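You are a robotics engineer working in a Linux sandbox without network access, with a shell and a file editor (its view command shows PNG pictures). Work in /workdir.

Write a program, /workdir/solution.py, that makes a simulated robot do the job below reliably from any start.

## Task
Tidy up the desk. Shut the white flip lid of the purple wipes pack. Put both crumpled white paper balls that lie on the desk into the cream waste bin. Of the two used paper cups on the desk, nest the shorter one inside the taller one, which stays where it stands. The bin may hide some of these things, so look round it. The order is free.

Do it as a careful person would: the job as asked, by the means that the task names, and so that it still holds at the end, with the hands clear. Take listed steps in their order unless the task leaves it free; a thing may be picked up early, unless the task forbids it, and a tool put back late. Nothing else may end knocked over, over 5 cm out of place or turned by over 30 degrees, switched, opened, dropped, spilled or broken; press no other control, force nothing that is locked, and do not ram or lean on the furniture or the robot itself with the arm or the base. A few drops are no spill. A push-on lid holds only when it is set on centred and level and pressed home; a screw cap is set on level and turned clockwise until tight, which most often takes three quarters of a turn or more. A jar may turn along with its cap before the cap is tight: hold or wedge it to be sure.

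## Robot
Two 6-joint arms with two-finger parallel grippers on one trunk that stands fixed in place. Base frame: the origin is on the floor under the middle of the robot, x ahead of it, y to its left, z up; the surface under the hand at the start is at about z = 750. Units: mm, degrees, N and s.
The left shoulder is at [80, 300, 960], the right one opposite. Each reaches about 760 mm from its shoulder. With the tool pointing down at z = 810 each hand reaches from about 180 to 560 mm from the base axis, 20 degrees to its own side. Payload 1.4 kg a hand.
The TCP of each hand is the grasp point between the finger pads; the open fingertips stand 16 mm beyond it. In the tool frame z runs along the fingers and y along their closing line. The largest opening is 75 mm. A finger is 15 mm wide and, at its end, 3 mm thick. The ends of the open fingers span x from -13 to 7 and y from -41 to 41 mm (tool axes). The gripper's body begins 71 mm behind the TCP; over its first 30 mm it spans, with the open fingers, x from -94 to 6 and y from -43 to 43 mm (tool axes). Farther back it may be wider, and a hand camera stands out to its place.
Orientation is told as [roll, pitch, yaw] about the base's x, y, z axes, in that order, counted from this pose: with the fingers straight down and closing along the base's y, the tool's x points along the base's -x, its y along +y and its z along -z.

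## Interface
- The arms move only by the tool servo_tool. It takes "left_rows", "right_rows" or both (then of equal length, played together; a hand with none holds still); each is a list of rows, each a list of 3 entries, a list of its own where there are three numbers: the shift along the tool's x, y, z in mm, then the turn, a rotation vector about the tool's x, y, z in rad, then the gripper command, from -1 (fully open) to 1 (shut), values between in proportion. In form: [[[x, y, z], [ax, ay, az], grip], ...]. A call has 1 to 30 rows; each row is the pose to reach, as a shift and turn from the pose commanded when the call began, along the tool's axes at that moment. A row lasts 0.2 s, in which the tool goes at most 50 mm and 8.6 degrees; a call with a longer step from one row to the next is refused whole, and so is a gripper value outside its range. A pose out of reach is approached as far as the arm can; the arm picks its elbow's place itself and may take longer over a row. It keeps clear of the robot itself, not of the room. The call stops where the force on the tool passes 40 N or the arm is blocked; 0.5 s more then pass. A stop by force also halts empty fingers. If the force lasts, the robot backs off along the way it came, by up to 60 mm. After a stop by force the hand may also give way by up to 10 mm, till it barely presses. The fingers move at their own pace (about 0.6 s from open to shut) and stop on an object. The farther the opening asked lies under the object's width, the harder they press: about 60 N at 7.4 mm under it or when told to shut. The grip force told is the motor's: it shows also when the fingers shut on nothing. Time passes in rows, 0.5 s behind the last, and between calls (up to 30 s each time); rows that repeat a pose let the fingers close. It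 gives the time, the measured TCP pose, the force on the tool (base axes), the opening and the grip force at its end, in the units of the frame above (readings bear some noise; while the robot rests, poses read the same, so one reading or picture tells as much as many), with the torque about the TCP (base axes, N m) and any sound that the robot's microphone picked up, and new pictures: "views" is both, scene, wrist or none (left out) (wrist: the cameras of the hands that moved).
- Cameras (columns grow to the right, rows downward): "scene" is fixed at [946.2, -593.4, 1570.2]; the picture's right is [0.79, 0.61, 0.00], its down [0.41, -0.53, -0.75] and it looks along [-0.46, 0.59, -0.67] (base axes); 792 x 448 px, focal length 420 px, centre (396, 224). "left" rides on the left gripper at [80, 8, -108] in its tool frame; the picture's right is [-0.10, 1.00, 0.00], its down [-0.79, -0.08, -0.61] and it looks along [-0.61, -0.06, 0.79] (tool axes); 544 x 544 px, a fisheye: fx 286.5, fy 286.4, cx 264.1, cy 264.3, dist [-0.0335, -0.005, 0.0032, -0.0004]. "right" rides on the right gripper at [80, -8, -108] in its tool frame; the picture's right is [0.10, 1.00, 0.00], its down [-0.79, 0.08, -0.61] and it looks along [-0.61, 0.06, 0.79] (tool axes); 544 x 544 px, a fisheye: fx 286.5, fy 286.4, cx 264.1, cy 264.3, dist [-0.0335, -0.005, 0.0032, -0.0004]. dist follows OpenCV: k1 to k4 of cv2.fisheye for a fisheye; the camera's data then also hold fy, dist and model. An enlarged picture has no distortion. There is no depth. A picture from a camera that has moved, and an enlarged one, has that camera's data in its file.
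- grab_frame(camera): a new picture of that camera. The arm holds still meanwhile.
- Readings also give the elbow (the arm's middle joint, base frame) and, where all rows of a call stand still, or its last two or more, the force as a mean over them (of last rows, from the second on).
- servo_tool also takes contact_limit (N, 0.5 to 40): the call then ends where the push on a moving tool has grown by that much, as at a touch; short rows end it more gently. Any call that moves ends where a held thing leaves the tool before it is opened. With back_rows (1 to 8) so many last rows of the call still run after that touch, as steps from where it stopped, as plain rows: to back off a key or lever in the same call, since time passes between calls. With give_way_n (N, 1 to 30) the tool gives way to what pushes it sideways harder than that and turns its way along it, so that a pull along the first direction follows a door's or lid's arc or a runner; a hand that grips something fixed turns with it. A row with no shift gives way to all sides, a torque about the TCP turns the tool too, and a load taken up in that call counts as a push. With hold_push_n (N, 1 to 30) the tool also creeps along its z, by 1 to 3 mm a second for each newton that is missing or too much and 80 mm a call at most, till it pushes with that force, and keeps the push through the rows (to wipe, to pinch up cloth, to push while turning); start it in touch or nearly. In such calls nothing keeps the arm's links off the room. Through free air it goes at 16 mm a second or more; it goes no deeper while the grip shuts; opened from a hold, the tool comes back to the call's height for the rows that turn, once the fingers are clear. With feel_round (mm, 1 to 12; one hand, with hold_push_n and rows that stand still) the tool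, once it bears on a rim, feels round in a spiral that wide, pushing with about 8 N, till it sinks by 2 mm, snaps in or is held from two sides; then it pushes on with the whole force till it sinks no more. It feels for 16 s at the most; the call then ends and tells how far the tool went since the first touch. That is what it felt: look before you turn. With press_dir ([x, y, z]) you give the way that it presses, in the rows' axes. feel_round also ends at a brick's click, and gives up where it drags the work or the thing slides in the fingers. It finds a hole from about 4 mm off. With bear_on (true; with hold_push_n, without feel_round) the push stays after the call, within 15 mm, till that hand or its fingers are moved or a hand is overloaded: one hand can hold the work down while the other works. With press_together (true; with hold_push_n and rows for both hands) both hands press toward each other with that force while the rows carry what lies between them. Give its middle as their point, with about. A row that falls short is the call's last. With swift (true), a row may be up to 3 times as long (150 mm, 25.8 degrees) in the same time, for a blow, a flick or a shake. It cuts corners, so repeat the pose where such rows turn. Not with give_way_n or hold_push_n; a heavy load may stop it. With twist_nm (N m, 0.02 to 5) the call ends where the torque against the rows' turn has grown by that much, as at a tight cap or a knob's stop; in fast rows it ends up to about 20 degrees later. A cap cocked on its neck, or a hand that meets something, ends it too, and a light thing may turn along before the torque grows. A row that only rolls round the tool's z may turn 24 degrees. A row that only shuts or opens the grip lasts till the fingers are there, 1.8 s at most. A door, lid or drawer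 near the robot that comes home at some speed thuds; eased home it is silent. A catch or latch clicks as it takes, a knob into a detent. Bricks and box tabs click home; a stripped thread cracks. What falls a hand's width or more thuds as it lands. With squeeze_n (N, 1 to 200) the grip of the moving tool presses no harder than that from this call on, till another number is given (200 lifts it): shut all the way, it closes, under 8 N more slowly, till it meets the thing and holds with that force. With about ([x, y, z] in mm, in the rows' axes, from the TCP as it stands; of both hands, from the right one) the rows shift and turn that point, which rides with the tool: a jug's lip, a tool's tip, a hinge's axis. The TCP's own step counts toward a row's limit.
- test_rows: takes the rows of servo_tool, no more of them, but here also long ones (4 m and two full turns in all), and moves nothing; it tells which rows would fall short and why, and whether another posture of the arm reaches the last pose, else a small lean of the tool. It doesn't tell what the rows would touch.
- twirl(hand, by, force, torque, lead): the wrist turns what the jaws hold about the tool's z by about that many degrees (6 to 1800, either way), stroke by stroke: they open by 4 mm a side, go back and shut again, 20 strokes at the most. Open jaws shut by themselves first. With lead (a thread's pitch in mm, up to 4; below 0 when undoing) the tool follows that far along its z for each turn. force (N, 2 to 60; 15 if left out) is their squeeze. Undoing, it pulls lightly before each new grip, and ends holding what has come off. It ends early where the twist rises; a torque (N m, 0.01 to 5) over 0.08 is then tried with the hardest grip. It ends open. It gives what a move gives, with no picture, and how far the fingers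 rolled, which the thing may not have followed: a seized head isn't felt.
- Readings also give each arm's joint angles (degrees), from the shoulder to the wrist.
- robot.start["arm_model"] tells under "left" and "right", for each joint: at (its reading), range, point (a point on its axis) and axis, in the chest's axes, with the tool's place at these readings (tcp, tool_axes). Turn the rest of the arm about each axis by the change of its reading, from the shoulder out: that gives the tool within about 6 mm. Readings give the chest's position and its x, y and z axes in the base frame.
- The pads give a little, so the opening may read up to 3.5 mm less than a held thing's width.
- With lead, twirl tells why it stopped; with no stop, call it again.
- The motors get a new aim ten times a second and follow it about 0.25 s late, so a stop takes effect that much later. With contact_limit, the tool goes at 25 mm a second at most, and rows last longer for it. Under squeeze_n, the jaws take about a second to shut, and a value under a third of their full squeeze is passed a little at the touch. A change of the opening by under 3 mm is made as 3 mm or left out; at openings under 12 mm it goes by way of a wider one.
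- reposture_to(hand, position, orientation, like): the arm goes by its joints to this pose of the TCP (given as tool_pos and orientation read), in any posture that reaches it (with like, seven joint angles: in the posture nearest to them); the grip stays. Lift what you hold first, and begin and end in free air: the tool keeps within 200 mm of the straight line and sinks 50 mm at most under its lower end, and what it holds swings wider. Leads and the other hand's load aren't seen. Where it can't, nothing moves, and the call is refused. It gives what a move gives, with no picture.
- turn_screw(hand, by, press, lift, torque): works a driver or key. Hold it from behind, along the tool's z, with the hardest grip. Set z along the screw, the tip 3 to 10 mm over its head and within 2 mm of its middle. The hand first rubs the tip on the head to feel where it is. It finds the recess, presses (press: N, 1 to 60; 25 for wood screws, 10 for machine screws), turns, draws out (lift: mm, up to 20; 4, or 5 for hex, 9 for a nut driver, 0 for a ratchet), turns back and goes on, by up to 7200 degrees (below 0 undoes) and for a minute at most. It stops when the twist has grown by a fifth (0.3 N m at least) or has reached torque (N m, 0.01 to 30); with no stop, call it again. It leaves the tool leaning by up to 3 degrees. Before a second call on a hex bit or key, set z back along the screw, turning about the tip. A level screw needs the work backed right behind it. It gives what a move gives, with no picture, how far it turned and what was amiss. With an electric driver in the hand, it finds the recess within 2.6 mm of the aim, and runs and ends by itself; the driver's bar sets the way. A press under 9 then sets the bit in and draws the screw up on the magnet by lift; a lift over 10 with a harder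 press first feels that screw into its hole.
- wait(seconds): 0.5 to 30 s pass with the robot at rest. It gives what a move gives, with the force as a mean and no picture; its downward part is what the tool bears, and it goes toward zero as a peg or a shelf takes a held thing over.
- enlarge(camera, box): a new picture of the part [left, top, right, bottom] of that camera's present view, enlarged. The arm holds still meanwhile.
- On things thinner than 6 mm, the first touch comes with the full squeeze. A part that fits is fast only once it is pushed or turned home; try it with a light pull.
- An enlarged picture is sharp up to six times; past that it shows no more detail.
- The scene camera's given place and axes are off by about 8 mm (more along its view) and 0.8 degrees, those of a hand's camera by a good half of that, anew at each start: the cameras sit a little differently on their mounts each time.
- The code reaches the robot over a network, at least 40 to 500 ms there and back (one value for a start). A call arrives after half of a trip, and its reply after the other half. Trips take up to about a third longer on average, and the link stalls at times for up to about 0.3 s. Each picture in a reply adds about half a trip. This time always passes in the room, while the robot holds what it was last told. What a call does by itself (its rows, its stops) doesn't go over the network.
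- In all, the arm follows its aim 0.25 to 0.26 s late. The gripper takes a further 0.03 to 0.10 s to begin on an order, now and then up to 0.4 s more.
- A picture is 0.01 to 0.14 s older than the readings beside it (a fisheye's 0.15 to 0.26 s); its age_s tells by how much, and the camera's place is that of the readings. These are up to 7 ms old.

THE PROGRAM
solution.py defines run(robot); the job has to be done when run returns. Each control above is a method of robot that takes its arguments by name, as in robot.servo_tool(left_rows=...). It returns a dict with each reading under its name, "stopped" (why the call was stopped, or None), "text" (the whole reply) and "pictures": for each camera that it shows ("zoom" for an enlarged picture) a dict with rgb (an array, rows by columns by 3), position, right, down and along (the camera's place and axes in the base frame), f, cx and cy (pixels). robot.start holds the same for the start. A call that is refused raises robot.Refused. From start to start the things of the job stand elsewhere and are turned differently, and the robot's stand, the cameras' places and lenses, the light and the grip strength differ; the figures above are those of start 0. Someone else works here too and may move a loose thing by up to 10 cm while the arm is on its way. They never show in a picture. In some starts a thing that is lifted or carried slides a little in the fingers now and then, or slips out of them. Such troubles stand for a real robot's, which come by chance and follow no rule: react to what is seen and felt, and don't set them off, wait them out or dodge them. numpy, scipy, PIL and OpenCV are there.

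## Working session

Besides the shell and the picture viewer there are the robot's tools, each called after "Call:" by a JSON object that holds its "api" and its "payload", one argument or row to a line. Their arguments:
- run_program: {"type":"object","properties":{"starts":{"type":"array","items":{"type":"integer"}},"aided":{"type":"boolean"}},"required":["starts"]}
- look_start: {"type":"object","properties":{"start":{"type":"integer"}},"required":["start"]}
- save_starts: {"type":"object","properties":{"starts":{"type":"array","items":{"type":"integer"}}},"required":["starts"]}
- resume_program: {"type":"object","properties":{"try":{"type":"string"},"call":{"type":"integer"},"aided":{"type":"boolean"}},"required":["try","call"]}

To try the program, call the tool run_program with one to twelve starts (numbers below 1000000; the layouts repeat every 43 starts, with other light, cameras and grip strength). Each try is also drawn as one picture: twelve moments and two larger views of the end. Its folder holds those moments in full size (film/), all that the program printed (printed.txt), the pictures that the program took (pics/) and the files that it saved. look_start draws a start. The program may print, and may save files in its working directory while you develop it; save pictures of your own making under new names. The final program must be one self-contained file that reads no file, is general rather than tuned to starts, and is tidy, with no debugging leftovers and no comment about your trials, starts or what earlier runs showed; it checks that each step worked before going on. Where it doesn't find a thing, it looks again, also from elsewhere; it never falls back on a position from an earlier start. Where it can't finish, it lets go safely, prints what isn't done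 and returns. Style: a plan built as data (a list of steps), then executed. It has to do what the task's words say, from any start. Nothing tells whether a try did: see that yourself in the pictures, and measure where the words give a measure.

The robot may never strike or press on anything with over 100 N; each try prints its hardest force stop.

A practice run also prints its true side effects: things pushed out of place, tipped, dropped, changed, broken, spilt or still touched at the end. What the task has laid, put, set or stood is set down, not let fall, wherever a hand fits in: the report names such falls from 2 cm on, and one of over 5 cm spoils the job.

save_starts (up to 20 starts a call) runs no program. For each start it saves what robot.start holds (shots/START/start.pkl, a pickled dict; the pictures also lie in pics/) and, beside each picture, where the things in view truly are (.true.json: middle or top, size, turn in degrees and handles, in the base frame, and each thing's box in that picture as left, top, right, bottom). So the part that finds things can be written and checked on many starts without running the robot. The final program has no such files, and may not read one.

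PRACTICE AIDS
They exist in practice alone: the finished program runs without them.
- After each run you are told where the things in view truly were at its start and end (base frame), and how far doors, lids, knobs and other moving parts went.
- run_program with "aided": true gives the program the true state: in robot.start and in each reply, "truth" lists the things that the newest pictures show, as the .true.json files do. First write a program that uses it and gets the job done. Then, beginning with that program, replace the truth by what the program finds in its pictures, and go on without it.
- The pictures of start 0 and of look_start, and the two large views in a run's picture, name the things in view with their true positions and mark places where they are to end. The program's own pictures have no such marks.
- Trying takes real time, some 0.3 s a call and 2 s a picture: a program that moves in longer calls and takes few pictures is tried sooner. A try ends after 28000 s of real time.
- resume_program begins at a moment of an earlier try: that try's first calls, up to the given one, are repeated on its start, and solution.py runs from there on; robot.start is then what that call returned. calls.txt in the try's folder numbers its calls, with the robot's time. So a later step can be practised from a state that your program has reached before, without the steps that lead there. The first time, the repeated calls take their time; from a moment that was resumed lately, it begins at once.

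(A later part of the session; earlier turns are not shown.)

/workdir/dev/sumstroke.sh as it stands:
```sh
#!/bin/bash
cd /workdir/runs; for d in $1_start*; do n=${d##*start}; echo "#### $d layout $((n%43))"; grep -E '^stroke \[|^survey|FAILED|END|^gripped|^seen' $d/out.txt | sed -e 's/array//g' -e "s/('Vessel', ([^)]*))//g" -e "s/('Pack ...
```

Call:
{"api": "run_program", "payload": {
  "starts": [321038,330028,339016,348005,357036,366027,375015,384003]
}}

```text
start 321038: the program ran to its end; ended at 266 s after 163 calls; force stops 0; side effects: none; picture: runs/064_start321038/film.png
truly, at the start (base frame, mm): wipes lid middle [660.0, 204.0, 845.0], turned to 100.0 degrees (shut 0.0, open 150.0); paper ball middle [722.0, -298.0, 773.0]; waste bin middle [477.0, -80.0, 878.0], turned 95.0 degrees; paper ball middle [487.0, 205.0, 768.0]; used paper cup middle [481.0, -304.0, 799.0], turned 2.0 degrees; tall used paper cup middle [674.0, -156.0, 808.0], turned 152.0 degrees; wet wipe middle [660.0, 170.0, 799.0], its own corners [[592.0, 132.0, 798.0], [593.0, 203.0, 802.0], [728.0, 203.0, 802.0], [727.0, 132.0, 798.0]], 36% lying open; wet wipes pack middle [660.0, 170.0, 781.0], turned -90.0 degrees
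truly, at the end (base frame, mm): wipes lid middle [664.0, 168.0, 816.0], turned to -0.0 degrees (shut 0.0, open 150.0); waste bin middle [477.0, -80.0, 878.0], turned 95.0 degrees; used paper cup middle [674.0, -156.0, 843.0], turned 39.0 degrees; tall used paper cup middle [674.0, -156.0, 808.0], turned 152.0 degrees
truly, parts that move: wipes lid turns from 0 (shut) to 150 (open) degrees: 100 at the start, -0 to 100 on the way, -0 at the end; small notebook cover turns from 0 (shut) to 175 (open) degrees: -0 at the start, -0 to -0 on the way, -0 at the end; earbud case lid turns from 0 (shut) to 105 (open) degrees: -0 at the start, -0 to -0 on the way, -0 at the end; ctrl key slides from 0 (shut) to 1 (open) mm: -0 at the start, -0 to -0 on the way, -0 at the end; fn key slides from 0 (shut) to 1 (open) mm: -0 at the start, -0 to -0 on the way, -0 at the end; shift key slides from 0 (shut) to 1 (open) mm: -0 at the start, -0 to -0 on the way, -0 at the end; lock key slides from 0 (shut) to 1 (open) mm: -0 at the start, -0 to -0 on the way, -0 at the end; forward arrow key slides from 0 (shut) to 1 (open) mm: -0 at the start, -0 to -0 on the way, -0 at the end
The desk is tidy.

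start 330028: the program ran to its end; ended at 240 s after 148 calls; force stops 0; side effects: none; picture: runs/064_start330028/film.png
truly, at the start (base frame, mm): wipes lid middle [660.0, 204.0, 845.0], turned to 100.0 degrees (shut 0.0, open 150.0); paper ball middle [722.0, -298.0, 773.0]; waste bin middle [495.0, -107.0, 878.0], turned 5.0 degrees; paper ball middle [487.0, 205.0, 768.0]; used paper cup middle [619.0, -328.0, 799.0], turned -154.0 degrees; tall used paper cup middle [814.0, -273.0, 808.0], turned 143.0 degrees; binned tissue middle [480.0, -114.0, 765.0], its own corners [[449.0, -158.0, 796.0], [541.0, -187.0, 759.0], [495.0, -69.0, 786.0], [421.0, -52.0, 754.0]], 71% lying open; discarded note middle [524.0, -80.0, 754.0], its own corners [[514.0, -133.0, 754.0], [577.0, -91.0, 754.0], [535.0, -27.0, 754.0], [472.0, -70.0, 754.0]], 100% lying open; wet wipe middle [660.0, 170.0, 799.0], its own corners [[592.0, 132.0, 798.0], [593.0, 203.0, 802.0], [728.0, 203.0, 802.0], [727.0, 132.0, 798.0]], 36% lying open; wet wipes pack middle [660.0, 170.0, 781.0], turned -90.0 degrees; charging plug middle [665.0, -469.0, 754.0], turned 90.0 degrees
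truly, at the end (base frame, mm): wipes lid middle [665.0, 167.0, 816.0], turned to -0.0 degrees (shut 0.0, open 150.0); paper ball middle [478.0, -160.0, 778.0]; waste bin middle [495.0, -107.0, 878.0], turned 5.0 degrees; paper ball middle [561.0, -97.0, 777.0]; used paper cup middle [814.0, -273.0, 843.0], turned -149.0 degrees; tall used paper cup middle [814.0, -273.0, 808.0], turned 143.0 degrees; binned tissue middle [488.0, -110.0, 760.0], its own corners [[446.0, -173.0, 781.0], [542.0, -187.0, 765.0], [565.0, -43.0, 781.0], [424.0, -49.0, 754.0]], 84% lying open
truly, parts that move: wipes lid turns from 0 (shut) to 150 (open) degrees: 100 at the start, -0 to 100 on the way, -0 at the end; small notebook cover turns from 0 (shut) to 175 (open) degrees: -0 at the start, -0 to -0 on the way, -0 at the end; earbud case lid turns from 0 (shut) to 105 (open) degrees: -0 at the start, -0 to -0 on the way, -0 at the end; ctrl key slides from 0 (shut) to 1 (open) mm: -0 at the start, -0 to -0 on the way, -0 at the end; forward arrow key slides from 0 (shut) to 1 (open) mm: -0 at the start, -0 to -0 on the way, -0 at the end; down arrow key slides from 0 (shut) to 1 (open) mm: -0 at the start, -0 to -0 on the way, -0 at the end; end key slides from 0 (shut) to 1 (open) mm: -0 at the start, -0 to -0 on the way, -0 at the end; click pad slides from 0 (shut) to 1 (open) mm: -0 at the start, -0 to -0 on the way, -0 at the end
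Could not put the other paper ball into the bin this time: there is too little room at a paper ball.
The desk is tidy.

start 339016: the program ran to its end; ended at 233 s after 154 calls; force stops 0; side effects: none; picture: runs/064_start339016/film.png
truly, at the start (base frame, mm): wipes lid middle [660.0, 154.0, 845.0], turned to 100.0 degrees (shut 0.0, open 150.0); paper ball middle [722.0, -348.0, 773.0]; waste bin middle [504.0, -99.0, 878.0], turned -175.0 degrees; paper ball middle [487.0, 155.0, 768.0]; used paper cup middle [483.0, -402.0, 799.0], turned -152.0 degrees; tall used paper cup middle [804.0, -312.0, 808.0], turned 174.0 degrees; wet wipe middle [660.0, 120.0, 799.0], its own corners [[592.0, 82.0, 798.0], [593.0, 153.0, 802.0], [728.0, 153.0, 802.0], [727.0, 82.0, 798.0]], 36% lying open; wet wipes pack middle [660.0, 120.0, 781.0], turned -90.0 degrees; charging plug middle [665.0, -519.0, 754.0], turned 90.0 degrees
truly, at the end (base frame, mm): wipes lid middle [665.0, 117.0, 816.0], turned to -0.0 degrees (shut 0.0, open 150.0); waste bin middle [504.0, -99.0, 878.0], turned -175.0 degrees; used paper cup middle [803.0, -313.0, 843.0], turned -163.0 degrees; tall used paper cup middle [803.0, -313.0, 808.0], turned 175.0 degrees
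truly, parts that move: wipes lid turns from 0 (shut) to 150 (open) degrees: 100 at the start, -0 to 100 on the way, -0 at the end; small notebook cover turns from 0 (shut) to 175 (open) degrees: -0 at the start, -0 to -0 on the way, -0 at the end; earbud case lid turns from 0 (shut) to 105 (open) degrees: -0 at the start, -0 to -0 on the way, -0 at the end; click pad slides from 0 (shut) to 1 (open) mm: -0 at the start, -0 to -0 on the way, -0 at the end; space key slides from 0 (shut) to 1 (open) mm: -0 at the start, -0 to -0 on the way, -0 at the end; ctrl key slides from 0 (shut) to 1 (open) mm: -0 at the start, -0 to -0 on the way, -0 at the end; fn key slides from 0 (shut) to 1 (open) mm: -0 at the start, -0 to -0 on the way, -0 at the end; shift key slides from 0 (shut) to 1 (open) mm: -0 at the start, -0 to -0 on the way, -0 at the end
The desk is tidy.

start 348005: the program ran to its end; ended at 210 s after 159 calls; force stops 0; side effects: none; picture: runs/064_start348005/film.png
truly, at the start (base frame, mm): wipes lid middle [660.0, 204.0, 845.0], turned to 100.0 degrees (shut 0.0, open 150.0); paper ball middle [722.0, -298.0, 773.0]; waste bin middle [513.0, -76.0, 878.0], turned -13.0 degrees; paper ball middle [487.0, 205.0, 768.0]; used paper cup middle [599.0, -359.0, 799.0], turned -27.0 degrees; tall used paper cup middle [824.0, -293.0, 808.0], turned 13.0 degrees; wet wipe middle [660.0, 170.0, 799.0], its own corners [[592.0, 132.0, 798.0], [593.0, 203.0, 802.0], [728.0, 203.0, 802.0], [727.0, 132.0, 798.0]], 36% lying open; wet wipes pack middle [660.0, 170.0, 781.0], turned -90.0 degrees; charging plug middle [665.0, -469.0, 754.0], turned 90.0 degrees
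truly, at the end (base frame, mm): wipes lid middle [665.0, 167.0, 816.0], turned to -0.0 degrees (shut 0.0, open 150.0); paper ball middle [554.0, -121.0, 781.0]; waste bin middle [513.0, -76.0, 878.0], turned -13.0 degrees; used paper cup middle [825.0, -292.0, 843.0], turned -6.0 degrees; tall used paper cup middle [825.0, -292.0, 808.0], turned 16.0 degrees
truly, parts that move: wipes lid turns from 0 (shut) to 150 (open) degrees: 100 at the start, -0 to 100 on the way, -0 at the end; small notebook cover turns from 0 (shut) to 175 (open) degrees: -0 at the start, -0 to -0 on the way, -0 at the end; earbud case lid turns from 0 (shut) to 105 (open) degrees: -0 at the start, -0 to -0 on the way, -0 at the end; ctrl key slides from 0 (shut) to 1 (open) mm: -0 at the start, -0 to -0 on the way, -0 at the end; fn key slides from 0 (shut) to 1 (open) mm: -0 at the start, -0 to -0 on the way, -0 at the end; forward arrow key slides from 0 (shut) to 1 (open) mm: -0 at the start, -0 to -0 on the way, -0 at the end; down arrow key slides from 0 (shut) to 1 (open) mm: -0 at the start, -0 to -0 on the way, -0 at the end; end key slides from 0 (shut) to 1 (open) mm: -0 at the start, -0 to -0 on the way, -0 at the end
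Could not put the other paper ball into the bin this time: there is too little room at a paper ball.
The desk is tidy.

start 357036: the program ran to its end; ended at 229 s after 154 calls; force stops 0; side effects: none; picture: runs/064_start357036/film.png
truly, at the start (base frame, mm): wipes lid middle [660.0, 204.0, 845.0], turned to 100.0 degrees (shut 0.0, open 150.0); paper ball middle [722.0, -298.0, 773.0]; waste bin middle [453.0, -44.0, 878.0], turned 18.0 degrees; paper ball middle [487.0, 205.0, 768.0]; used paper cup middle [458.0, -267.0, 799.0], turned 45.0 degrees; tall used paper cup middle [825.0, -281.0, 808.0], turned -102.0 degrees; wet wipe middle [660.0, 170.0, 799.0], its own corners [[592.0, 132.0, 798.0], [593.0, 203.0, 802.0], [728.0, 203.0, 802.0], [727.0, 132.0, 798.0]], 36% lying open; wet wipes pack middle [660.0, 170.0, 781.0], turned -90.0 degrees; charging plug middle [665.0, -469.0, 754.0], turned 90.0 degrees
truly, at the end (base frame, mm): wipes lid middle [663.0, 168.0, 816.0], turned to -0.0 degrees (shut 0.0, open 150.0); waste bin middle [453.0, -44.0, 878.0], turned 18.0 degrees; used paper cup middle [825.0, -281.0, 848.0], turned 6.0 degrees; tall used paper cup middle [825.0, -281.0, 808.0], turned -102.0 degrees
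truly, parts that move: wipes lid turns from 0 (shut) to 150 (open) degrees: 100 at the start, -0 to 100 on the way, -0 at the end; small notebook cover turns from 0 (shut) to 175 (open) degrees: -0 at the start, -0 to -0 on the way, -0 at the end; earbud case lid turns from 0 (shut) to 105 (open) degrees: -0 at the start, -0 to -0 on the way, -0 at the end; ctrl key slides from 0 (shut) to 1 (open) mm: -0 at the start, -0 to -0 on the way, -0 at the end; fn key slides from 0 (shut) to 1 (open) mm: -0 at the start, -0 to -0 on the way, -0 at the end; shift key slides from 0 (shut) to 1 (open) mm: -0 at the start, -0 to -0 on the way, -0 at the end; forward arrow key slides from 0 (shut) to 1 (open) mm: -0 at the start, -0 to -0 on the way, -0 at the end; down arrow key slides from 0 (shut) to 1 (open) mm: -0 at the start, -0 to -0 on the way, -0 at the end
The desk is tidy.

start 366027: the program ran to its end; ended at 210 s after 149 calls; force stops 0; side effects: none; picture: runs/064_start366027/film.png
truly, at the start (base frame, mm): wipes lid middle [660.0, 204.0, 845.0], turned to 100.0 degrees (shut 0.0, open 150.0); paper ball middle [722.0, -298.0, 773.0]; waste bin middle [490.0, -79.0, 878.0], turned 89.0 degrees; paper ball middle [487.0, 205.0, 768.0]; used paper cup middle [489.0, -268.0, 799.0], turned -64.0 degrees; tall used paper cup middle [693.0, -161.0, 808.0], turned -123.0 degrees; binned tissue middle [495.0, -95.0, 765.0], its own corners [[536.0, -131.0, 796.0], [575.0, -42.0, 760.0], [452.0, -75.0, 785.0], [427.0, -146.0, 754.0]], 71% lying open; discarded note middle [467.0, -47.0, 754.0], its own corners [[518.0, -63.0, 754.0], [483.0, 4.0, 754.0], [416.0, -30.0, 754.0], [450.0, -98.0, 754.0]], 100% lying open; wet wipe middle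 [660.0, 170.0, 799.0], its own corners [[592.0, 132.0, 798.0], [593.0, 203.0, 802.0], [728.0, 203.0, 802.0], [727.0, 132.0, 798.0]], 36% lying open; wet wipes pack middle [660.0, 170.0, 781.0], turned -90.0 degrees; charging plug middle [665.0, -469.0, 754.0], turned 90.0 degrees
truly, at the end (base frame, mm): wipes lid middle [663.0, 168.0, 816.0], turned to -0.0 degrees (shut 0.0, open 150.0); waste bin middle [490.0, -79.0, 878.0], turned 89.0 degrees; paper ball middle [455.0, -68.0, 773.0]; used paper cup middle [691.0, -163.0, 843.0], turned -28.0 degrees; tall used paper cup middle [691.0, -163.0, 808.0], turned -118.0 degrees
truly, parts that move: wipes lid turns from 0 (shut) to 150 (open) degrees: 100 at the start, -0 to 100 on the way, -0 at the end; small notebook cover turns from 0 (shut) to 175 (open) degrees: -0 at the start, -0 to -0 on the way, -0 at the end; earbud case lid turns from 0 (shut) to 105 (open) degrees: -0 at the start, -0 to -0 on the way, -0 at the end; ctrl key slides from 0 (shut) to 1 (open) mm: -0 at the start, -0 to -0 on the way, -0 at the end; fn key slides from 0 (shut) to 1 (open) mm: -0 at the start, -0 to -0 on the way, -0 at the end; forward arrow key slides from 0 (shut) to 1 (open) mm: -0 at the start, -0 to -0 on the way, -0 at the end; down arrow key slides from 0 (shut) to 1 (open) mm: -0 at the start, -0 to -0 on the way, -0 at the end; end key slides from 0 (shut) to 1 (open) mm: -0 at the start, -0 to -0 on the way, -0 at the end
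The desk is tidy.

start 375015: the program ran to its end; ended at 216 s after 151 calls; force stops 0; side effects: none; picture: runs/064_start375015/film.png
truly, at the start (base frame, mm): wipes lid middle [660.0, 204.0, 845.0], turned to 100.0 degrees (shut 0.0, open 150.0); paper ball middle [722.0, -298.0, 773.0]; waste bin middle [457.0, -32.0, 878.0], turned -90.0 degrees; paper ball middle [487.0, 205.0, 768.0]; used paper cup middle [592.0, -334.0, 799.0], turned 156.0 degrees; tall used paper cup middle [659.0, -91.0, 808.0], turned 5.0 degrees; discarded note middle [481.0, -64.0, 754.0], its own corners [[429.0, -48.0, 754.0], [465.0, -115.0, 754.0], [532.0, -79.0, 754.0], [496.0, -12.0, 754.0]], 100% lying open; wet wipe middle [660.0, 170.0, 799.0], its own corners [[592.0, 132.0, 798.0], [593.0, 203.0, 802.0], [728.0, 203.0, 802.0], [727.0, 132.0, 798.0]], 36% lying open; wet wipes pack middle [660.0, 170.0, 781.0], turned -90.0 degrees; binned tissue middle [452.0, -17.0, 765.0], its own corners [[410.0, 19.0, 795.0], [372.0, -70.0, 760.0], [494.0, -36.0, 785.0], [519.0, 37.0, 754.0]], 71% lying open; charging plug middle [665.0, -469.0, 754.0], turned 90.0 degrees
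truly, at the end (base frame, mm): wipes lid middle [663.0, 168.0, 816.0], turned to -0.0 degrees (shut 0.0, open 150.0); paper ball middle [408.0, -73.0, 781.0]; waste bin middle [457.0, -32.0, 878.0], turned -90.0 degrees; paper ball middle [483.0, -40.0, 780.0]; used paper cup middle [659.0, -91.0, 843.0], turned -129.0 degrees; tall used paper cup middle [659.0, -91.0, 808.0], turned 6.0 degrees
truly, parts that move: wipes lid turns from 0 (shut) to 150 (open) degrees: 100 at the start, -0 to 100 on the way, -0 at the end; small notebook cover turns from 0 (shut) to 175 (open) degrees: -0 at the start, -0 to -0 on the way, -0 at the end; earbud case lid turns from 0 (shut) to 105 (open) degrees: -0 at the start, -0 to -0 on the way, -0 at the end; ctrl key slides from 0 (shut) to 1 (open) mm: -0 at the start, -0 to -0 on the way, -0 at the end; fn key slides from 0 (shut) to 1 (open) mm: -0 at the start, -0 to -0 on the way, -0 at the end; forward arrow key slides from 0 (shut) to 1 (open) mm: -0 at the start, -0 to -0 on the way, -0 at the end; down arrow key slides from 0 (shut) to 1 (open) mm: -0 at the start, -0 to -0 on the way, -0 at the end; click pad slides from 0 (shut) to 1 (open) mm: -0 at the start, -0 to -0 on the way, -0 at the end
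The desk is tidy.

start 384003: the program ran to its end; ended at 265 s after 151 calls; force stops 0; side effects: none; picture: runs/064_start384003/film.png
truly, at the start (base frame, mm): wipes lid middle [610.0, 154.0, 845.0], turned to 100.0 degrees (shut 0.0, open 150.0); paper ball middle [672.0, -348.0, 773.0]; waste bin middle [400.0, -118.0, 878.0], turned -78.0 degrees; paper ball middle [437.0, 155.0, 768.0]; used paper cup middle [465.0, -382.0, 799.0], turned 130.0 degrees; tall used paper cup middle [628.0, -238.0, 808.0], turned 142.0 degrees; binned tissue middle [392.0, -104.0, 765.0], its own corners [[344.0, -78.0, 795.0], [325.0, -172.0, 761.0], [438.0, -114.0, 785.0], [447.0, -38.0, 754.0]], 71% lying open; wet wipe middle [610.0, 120.0, 799.0], its own corners [[542.0, 82.0, 798.0], [543.0, 153.0, 802.0], [678.0, 153.0, 802.0], [677.0, 82.0, 798.0]], 36% lying open; wet wipes pack middle [610.0, 120.0, 781.0], turned -90.0 degrees; charging plug middle [615.0, -519.0, 754.0], turned 90.0 degrees; bottle cap middle [805.0, -437.0, 940.0], turned -90.0 degrees; drinking bottle middle [805.0, -435.0, 845.0], turned -90.0 degrees; small notebook cover middle [813.0, 283.0, 754.0], turned to -0.0 degrees (shut 0.0, open 175.0); small notebook middle [813.0, 283.0, 752.0], turned 39.0 degrees; forward arrow key middle [821.0, -220.0, 766.0], slid to -0.0 (shut 0.0, open 1.0); click pad middle [768.0, -76.0, 766.0], slid to -0.0 (shut 0.0, open 1.0)
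truly, at the end (base frame, mm): wipes lid middle [615.0, 117.0, 816.0], turned to -0.0 degrees (shut 0.0, open 150.0); paper ball middle [339.0, -139.0, 783.0]; waste bin middle [400.0, -118.0, 878.0], turned -78.0 degrees; paper ball middle [398.0, -120.0, 772.0]; used paper cup middle [626.0, -238.0, 842.0], turned 145.0 degrees; tall used paper cup middle [626.0, -238.0, 808.0], turned 145.0 degrees; binned tissue middle [396.0, -108.0, 762.0], its own corners [[344.0, -77.0, 796.0], [325.0, -173.0, 765.0], [450.0, -133.0, 795.0], [447.0, -38.0, 755.0]], 78% lying open; charging plug middle [615.0, -519.0, 754.0], turned 90.0 degrees
truly, parts that move: wipes lid turns from 0 (shut) to 150 (open) degrees: 100 at the start, -0 to 100 on the way, -0 at the end; small notebook cover turns from 0 (shut) to 175 (open) degrees: -0 at the start, -0 to -0 on the way, -0 at the end; forward arrow key slides from 0 (shut) to 1 (open) mm: -0 at the start, -0 to -0 on the way, -0 at the end; click pad slides from 0 (shut) to 1 (open) mm: -0 at the start, -0 to -0 on the way, -0 at the end; earbud case lid turns from 0 (shut) to 105 (open) degrees: -0 at the start, -0 to -0 on the way, -0 at the end; ctrl key slides from 0 (shut) to 1 (open) mm: -0 at the start, -0 to -0 on the way, -0 at the end; fn key slides from 0 (shut) to 1 (open) mm: -0 at the start, -0 to -0 on the way, -0 at the end; down arrow key slides from 0 (shut) to 1 (open) mm: -0 at the start, -0 to -0 on the way, -0 at the end
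The desk is tidy.
```

```bash
cd /workdir; dev/sumstroke.sh 064 | paste -sd' '; grep -H FAILED runs/064*/out.txt | grep -v "too little room" | cut -c1-200
```

```text
#### 064_start321038 layout 0 END [] 27.64 241 #### 064_start330028 layout 3 END [] 21.6 257 #### 064_start339016 layout 4 END [] 23.39 211 #### 064_start348005 layout 6 END [] 20.6 233 #### 064_start357036 layout 7 END [] 20.27 248 #### 064_start366027 layout 11 END [] 22.14 247 #### 064_start375015 layout 12 END [] 23.0 247 #### 064_start384003 layout 13 END [] 22.55 259
```

```bash
cd /workdir/dev && python3 final.py && cp final_solution.py ../solution.py && wc ../solution.py && awk 'length>130' ../solution.py | wc -l; grep -n "#D\|open(\|pickle\|imwrite\|truth" ../solution.py | head; python3 -m pyflakes ../solution.py 2>&1 | head
```

```text
1836 lines; longest 130 ; over 130: 0
 1836 11337 91139 ../solution.py
0
python3.13: No module named pyflakes
```

```bash
cd /workdir; sed -n 1,420p solution.py
```

```text
"""Tidy the desk: shut the wipes lid, bin both paper balls, nest the paper cups.

All places are kept in the desk frame, which is the base frame as the scene camera sees it.
Each arm learns where its hand truly is in that frame by matching the grain of the desk between
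its own camera and the scene camera.  Units: mm, degrees, N.
"""
from collections import namedtuple
from contextlib import contextmanager
from copy import copy
from dataclasses import dataclass, field
from functools import cached_property, partial

import cv2
import numpy as np
from scipy.ndimage import map_coordinates
from scipy.optimize import least_squares
from scipy.sparse.csgraph import dijkstra
from scipy.spatial.transform import Rotation

DESK = 750.0
UP = np.array([0.0, 0.0, 1.0])
WORK_AREA = np.array([[290.0, -590.0], [910.0, 450.0]])

# Cups and bin are open cones: radii of the foot, of the wall's top and of the rim's crest.  So are the nested cups.
Cone = namedtuple("Cone", "foot wall rim bead height")
SHORT_CUP = Cone(foot=26.5, wall=37.2, rim=37.2, bead=1.6, height=98.0)
TALL_CUP = SHORT_CUP._replace(height=115.0)
STACKS = [TALL_CUP._replace(wall=37.2 + 0.093 * rise, height=115.0 + rise) for rise in (21, 25, 29, 33, 37, 43)]
BIN = Cone(foot=96.0, wall=124.0, rim=125.5, bead=5.0, height=255.0)
BALL_RADIUS = 30.0  # the least that a crumpled sheet has, though from afar only its core may show
BALL_HEIGHT = 0.66  # of a ball's middle over the desk, in radii


class Failed(Exception):
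    """A step did not work out; it may be tried again."""


# ---------------------------------------------------------------- geometry

def rot(axis, angle):
    """Rotation matrices about a coordinate axis (0, 1, 2), for one angle or an array of them."""
    angle = np.radians(np.asarray(angle, float))
    i, j = (axis + 1) % 3, (axis + 2) % 3
    matrix = np.zeros(angle.shape + (3, 3))
    matrix[..., axis, axis] = 1
    matrix[..., i, i] = matrix[..., j, j] = np.cos(angle)
    matrix[..., j, i] = np.sin(angle)
    matrix[..., i, j] = -np.sin(angle)
    return matrix


def turn(vector):
    return Rotation.from_rotvec(vector, degrees=True).as_matrix()


def turn_of(matrix):
    return Rotation.from_matrix(matrix).as_rotvec(degrees=True)


def attitude(yaw, tilt, roll=0.0):
    """Tool axes for fingers that head along yaw, are tilted up from straight down, and rolled."""
    return rot(2, yaw) @ rot(1, 180.0 - np.asarray(tilt, float)) @ rot(2, roll)


def heading(yaw):
    return rot(2, yaw)[..., 0]


def bearing(vector):
    return np.degrees(np.arctan2(vector[..., 1], vector[..., 0]))


def apply(matrix, vector):
    return (matrix @ np.asarray(vector, float)[..., None])[..., 0]


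def norm(vector):
    return np.linalg.norm(vector, axis=-1)


def unit(vector):
    return vector / (norm(vector)[..., None] + 1e-12)


def grid(*axes):
    """All combinations of the given values, one a row."""
    return np.stack(np.meshgrid(*axes, indexing="ij"), -1).reshape(-1, len(axes)).astype(float)


def span(reach, step):
    return np.arange(-(reach // step), reach // step + 1) * step


def at_height(place, height):
    return np.array([place[0], place[1], DESK + height])


def blur(image, sigma):
    return cv2.GaussianBlur(image, (0, 0), sigma)


def disc(radius):
    size = 2 * max(int(round(radius)), 1) + 1
    return cv2.getStructuringElement(cv2.MORPH_ELLIPSE, (size, size))


# ---------------------------------------------------------------- the things on the desk
# Each has a middle, outline points that enclose it, and a gap from any point to its surface.

@dataclass(eq=False)
class Vessel:
    cone: Cone
    foot: np.ndarray
    lean: np.ndarray = field(default_factory=lambda: np.eye(3))
    oval: tuple = (1.0, 1.0, 1.0)

    def place(self, local):
        return self.foot + np.multiply(local, self.oval) @ self.lean.T

    def local(self, points):
        return (points - self.foot) @ self.lean / self.oval

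    @property
    def middle(self):
        return self.place(UP * self.cone.height / 2)

    def outline(self, grow=0.0):
        ring, cone = heading(np.arange(0, 360, 12)), self.cone
        foot, rim = ring * (cone.foot + grow), ring * (cone.rim + cone.bead + grow)
        return self.place(np.r_[foot - UP * grow, rim + UP * (cone.height + grow)])

    def moved(self, shift, axes):
        return Vessel(self.cone, shift + axes @ self.foot, axes @ self.lean, self.oval)

    def spheres(self):
        """Spheres that cover a cup."""
        ring = heading(np.arange(0, 360, 45))
        return np.c_[self.place(np.r_[ring * 18 + UP * 9, ring * 26 + UP * 88, [UP * 48]]), [12] * 8 + [14] * 8 + [33]]

    def gap(self, points):
        local = self.local(points)
        offset = np.stack([norm(local[..., :2]) - self.cone.foot, local[..., 2]], -1)
        wall = np.array([self.cone.rim - self.cone.foot, self.cone.height])
        return norm(offset - np.clip(offset @ wall / (wall @ wall), 0, 1)[..., None] * wall) - self.cone.bead


@dataclass(eq=False)
class Ball:
    middle: np.ndarray
    radius: float

    def outline(self, grow=0.0):
        return self.middle + (self.radius + grow) * unit(grid(*[[-1, -0.4, 0.4, 1]] * 3))

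    def moved(self, shift, axes):
        return Ball(shift + axes @ self.middle, self.radius)

    def spheres(self):
        return np.r_[self.middle, self.radius][None]

    def gap(self, points):
        return norm(points - self.middle) - self.radius


@dataclass(eq=False)
class Pack:
    """The wipes pack.  Its own x runs along it and its y toward the side of the lid's hinge."""
    foot: np.ndarray
    yaw: float
    lid_open: bool = True
    certain: bool = True

    HALF = np.array([100.0, 50.0, 34.0])
    HINGE, LID_HALF, LID_CORNER, LID_SWING = np.array([0.0, 29.0, 65.0]), np.array([39.0, 28.0, 0.0]), 13.0, 100.0

    def place(self, local):
        return self.foot + np.asarray(local, float) @ rot(2, self.yaw).T

    @property
    def middle(self):
        return self.foot + UP * self.HALF[2]

    def skin(self):
        """Points on the rounded body."""
        ring = heading(np.arange(0, 360, 5.0)) * [1, 1.7, 0]
        ring /= (ring ** 6).sum(1, keepdims=True) ** (1 / 6)
        levels = [(90, 44, 3), (99, 50, 28), (92, 48, 45), (82, 42, 59), (50, 22, 61)]
        return self.place(np.concatenate([ring * [length, width, 0] + UP * height for length, width, height in levels]))

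    def lid(self, grow=0.0):
        """Points round the open lid's edge, in order."""
        ring = heading(np.arange(0, 360, 7.5)) * (self.LID_HALF + [4, 4, 0])
        core = ring.clip(*np.outer([-1, 1], self.LID_HALF - [self.LID_CORNER, self.LID_CORNER, 0]))
        edge = core + (self.LID_CORNER + grow) * unit(ring - core) - self.LID_HALF * [0, 1, 0]
        return self.place(self.HINGE + edge @ rot(0, -self.LID_SWING).T)

    def outline(self, grow=0.0):
        points = np.r_[self.skin(), self.lid(7)] if self.lid_open else self.skin()
        return points + grow * unit(points - self.middle)

    def gap(self, points):
        local = (points - self.foot) @ rot(2, self.yaw)
        boxes = [(UP * self.HALF[2], self.HALF), ([0, 35, 96], [42, 10, 34])][:1 + self.lid_open]
        beyond = np.array([np.abs(local - middle) - half for middle, half in boxes])
        return (norm(np.maximum(beyond, 0)) + np.minimum(beyond.max(-1), 0)).min(0)


@dataclass(eq=False)
class Level:
    """Everything up to a height over the desk: it stands in for the things that are not yet found."""
    height: float

    def gap(self, points):
        return points[..., 2] - DESK - self.height


# ---------------------------------------------------------------- pictures

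class View:
    """A picture, the pose of its camera in the desk frame, and which of its pixels are of use."""

    def __init__(self, picture, position=None, axes=None):
        self.lens, self.rgb = picture, picture["rgb"]
        self.fisheye = picture.get("model") == "fisheye"
        self.centre = np.array([picture["cx"], picture["cy"]], float)
        self.focal = float(picture["f"])
        if position is None:
            position = picture["position"]
            axes = Rotation.from_matrix(np.c_[picture["right"], picture["down"], picture["along"]]).as_matrix()
        self.position, self.axes = np.array(position, float), axes
        self.usable = np.zeros(self.rgb.shape[:2], np.uint8)
        self.usable[2:-2, 2:-2] = 1
        if self.fisheye:
            rows, columns = np.indices(self.usable.shape)
            self.usable[np.hypot(columns - self.centre[0], rows - self.centre[1]) > 1.07 * self.focal] = 0
        self.wood = np.zeros(3, np.float32)

    def _distortion(self, angle):
        return 1 + sum(k * angle ** (2 * n + 2) for n, k in enumerate(self.lens["dist"]))

    def pixels(self, local):
        """Pixels of points that are given in the camera's axes."""
        if not self.fisheye:
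            return self.centre + self.focal * local[..., :2] / np.maximum(local[..., 2:], 1e-3)
        off_axis = norm(local[..., :2]) + 1e-9
        angle = np.minimum(np.arctan2(off_axis, local[..., 2]), 1.5)
        return self.centre + self.focal * local[..., :2] * (angle * self._distortion(angle) / off_axis)[..., None]

    def project(self, points):
        return self.pixels((points - self.position) @ self.axes)

    def rays(self, pixels):
        flat = (np.asarray(pixels, float) - self.centre) / self.focal
        radius = norm(flat)[..., None] + 1e-9
        angle = np.arctan(radius)
        if self.fisheye:
            for _ in range(6):
                angle = radius / self._distortion(angle)
        return np.concatenate([flat / radius * np.sin(angle), np.cos(angle)], -1) @ self.axes.T

    def on_plane(self, pixels, height):
        rays = self.rays(pixels)
        return self.position + rays * (DESK + height - self.position[2]) / np.minimum(rays[..., 2:], -1e-3)

    def scale(self, point):
        """Pixels a millimetre at that point."""
        offset = point - self.position
        return self.focal / (norm(offset) if self.fisheye else np.maximum(offset @ self.axes[:, 2], 1.0))

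    def shows(self, pixels):
        return sample(self.usable, pixels, order=0) > 0

    def from_above(self, image, corner, shape, height, step):
        """An image of this view laid on a level plane: rows run along x, columns along y."""
        xs, ys = corner[0] + step * np.arange(shape[0]), corner[1] + step * np.arange(shape[1])
        bands = [self.project(grid(band, ys, [DESK + height])).astype(np.float32) for band in np.array_split(xs, 10)]
        pixels = np.concatenate(bands).reshape(*shape, 2).clip(-9, 9999)
        return cv2.remap(image.astype(np.float32), pixels[..., 0], pixels[..., 1], cv2.INTER_LINEAR)

    def outline_mask(self, points):
        """The pixels within the convex outline of those points."""
        mask = np.zeros_like(self.usable)
        hull = cv2.convexHull(self.project(points).clip(-3000, 3000).round().astype(np.int32))
        return cv2.fillConvexPoly(mask, hull, 1)

    def without(self, things, grow=3.0):
        """The same view, in which the pixels of those things are of no use."""
        view = copy(self)
        view.usable = self.usable.copy()
        for thing in things:
            view.usable[self.outline_mask(thing.outline(grow)) > 0] = 0
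        return view

    @cached_property
    def light(self):
        return np.log(blur(self.rgb.mean(2, dtype=np.float32), 0.6) + 4)

    @cached_property
    def slopes(self):
        return np.gradient(blur(self.light, 1.0))[::-1]

    @cached_property
    def colour(self):
        """Warmth, greenness and brightness, as logarithms and counted from the desk's own."""
        red, green, blue = (np.log(blur(self.rgb[..., k].astype(np.float32), 1.1) + 2) for k in range(3))
        colour = np.dstack([red - blue, green - (red + blue) / 2, (red + green + blue) / 3])
        colour -= self.wood
        return colour

    def wood_colour(self):
        """The colour of the desk as this camera shows it: on the work area, the warm one that is least green."""
        rows, columns = np.nonzero(self.usable[::3, ::3])
        places = self.on_plane(3 * np.c_[columns, rows], 0)[:, :2]
        on_desk = ((places > WORK_AREA[0]) & (places < WORK_AREA[1])).all(1)
        colours = self.colour[3 * rows[on_desk], 3 * columns[on_desk]] + self.wood
        colours = colours[colours[:, 2] > np.median(colours[:, 2]) - 0.5]
        colours = colours[colours[:, 0] > np.percentile(colours[:, 0], 80) - 0.1]
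        colours = colours[colours[:, 1] < np.percentile(colours[:, 1], 15) + 0.03]
        return np.median(colours, 0)

    @cached_property
    def bare(self):
        """The pixels that show the bare desk."""
        warmth, green, bright = (blur(self.colour[..., k], 1.0) for k in range(3))
        return (warmth > -0.14) & (np.abs(green) < 0.036) & (bright > -1.0)

    @cached_property
    def white(self):
        warmth, green, bright = np.moveaxis(self.colour, -1, 0)
        return (warmth < -0.14) & (warmth > -0.62) & (green < 0.03) & (bright > -0.7)

    @cached_property
    def creased(self):
        """How much the light changes in the direction in which it changes least."""
        down, right = np.gradient(blur(self.light, 0.7))
        a, b, c = (blur(product, 3.0) for product in (down * down, down * right, right * right))
        return np.sqrt(np.maximum((a + c) / 2 - np.hypot((a - c) / 2, b), 0))

    @cached_property
    def purple(self):
        return self.white & (self.colour[..., 1] < -0.065) & (self.colour[..., 0] < -0.27)


def sample(image, pixels, order=1):
    return map_coordinates(image, [pixels[..., 1], pixels[..., 0]], order=order, mode="nearest")


class SceneCamera:
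    """The fixed camera.  Its views are put together from enlarged pictures."""

    def __init__(self, robot):
        self.robot = robot
        self.whole = View(robot.start["pictures"]["scene"])
        self.wood = self.whole.wood_colour()

    def view(self, points, detail):
        """A view of the space within those points, with about detail pixels a millimetre; None if out of sight."""
        whole = self.whole
        zoom = float(np.clip(detail / whole.scale(points.mean(0)), 1.5, 6))
        wanted = whole.outline_mask(points)
        left, top, width, height = cv2.boundingRect(wanted)
        if min(width, height) < 8:
            return None
        full = np.array(wanted.shape[::-1])
        low, extent, tile = np.array([left, top]), np.array([width, height]), (full / zoom).astype(int)
        size, centre = (extent * zoom).astype(int), (whole.centre - low) * zoom
        rgb, covered = np.zeros((size[1], size[0], 3), np.uint8), np.zeros(size[::-1], np.uint8)
        stride = tile - 4
        counts = np.ceil(extent / stride).astype(int)
        first = low + (extent - counts * stride - 4) // 2
        starts = [first[k] + stride[k] * np.arange(counts[k]) for k in (0, 1)]
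        for x, y in grid(*starts).clip(0, full - tile).astype(int).tolist():
            box = [x, y, x + int(tile[0]), y + int(tile[1])]
            if wanted[y:box[3], x:box[2]].mean() > 0.02:
                picture = self.robot.enlarge(camera="scene", box=box)["pictures"]["zoom"]
                ratio = whole.focal * zoom / picture["f"]
                warp = np.c_[ratio * np.eye(2), centre - ratio * np.array([picture["cx"], picture["cy"]])]
                inside = cv2.warpAffine(np.full(picture["rgb"].shape[:2], 255, np.uint8), warp, size.tolist()) == 255
                small = cv2.resize(picture["rgb"], tile.tolist(), interpolation=cv2.INTER_AREA)
                exposure = np.median((small.mean(2) + 1) / (whole.rgb[y:box[3], x:box[2]].mean(2) + 1))
                rgb[inside] = cv2.convertScaleAbs(cv2.warpAffine(picture["rgb"], warp, size.tolist()), alpha=1 / exposure)[inside]
                covered[inside] = 1
        view = View({"rgb": rgb, "f": whole.focal * zoom, "cx": centre[0], "cy": centre[1]}, whole.position, whole.axes)
        view.usable &= cv2.erode(covered, disc(3))
        view.wood = self.wood
        return view


class DeskMap:
    """The grain of the desk from above, a millimetre a cell, gathered from the scene camera."""

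    CORNER, SHAPE = np.array([100, -850]), (1050, 1550)
    WINDOW, PATCH, SEARCH, WARP = 440, 40, 48, 24

    def __init__(self):
        self.grain = np.zeros(self.SHAPE, np.float32)
        self.detail = np.zeros(self.SHAPE, np.float32)

    @staticmethod
    def grain_of(view, corner, shape):
        known = view.from_above(view.bare & view.usable, corner, shape, 0, 1) > 0.99
        if view.fisheye:
            points = grid(corner[0] + np.arange(shape[0]), corner[1] + np.arange(shape[1]), [DESK])
            smear = norm(points - view.position) ** 2 / (view.position[2] - DESK) / view.focal
            known &= smear.reshape(shape) < 2.5
        known = cv2.morphologyEx(known.astype(np.uint8), cv2.MORPH_CLOSE, disc(1))
        known = cv2.erode(known, disc(3)).astype(np.float32)

        def smooth(image, sigma):
            return blur(image * known, sigma) / (blur(known, sigma) + 1e-4)

        light = view.from_above(view.light, corner, shape, 0, 1)
        grain = smooth(light, 1.0) - smooth(light, 5.0)
        return known * grain / (np.sqrt(smooth(grain * grain, 12.0)) + 0.004), known > 0

    def add(self, view):
        rows, columns = view.usable.shape
        corners = view.on_plane(grid([0, columns], [0, rows]), 0)[:, :2] - self.CORNER
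        low = np.clip(corners.min(0), 0, np.subtract(self.SHAPE, 20)).astype(int)
        high = np.clip(corners.max(0), low + 20, self.SHAPE).astype(int)
```

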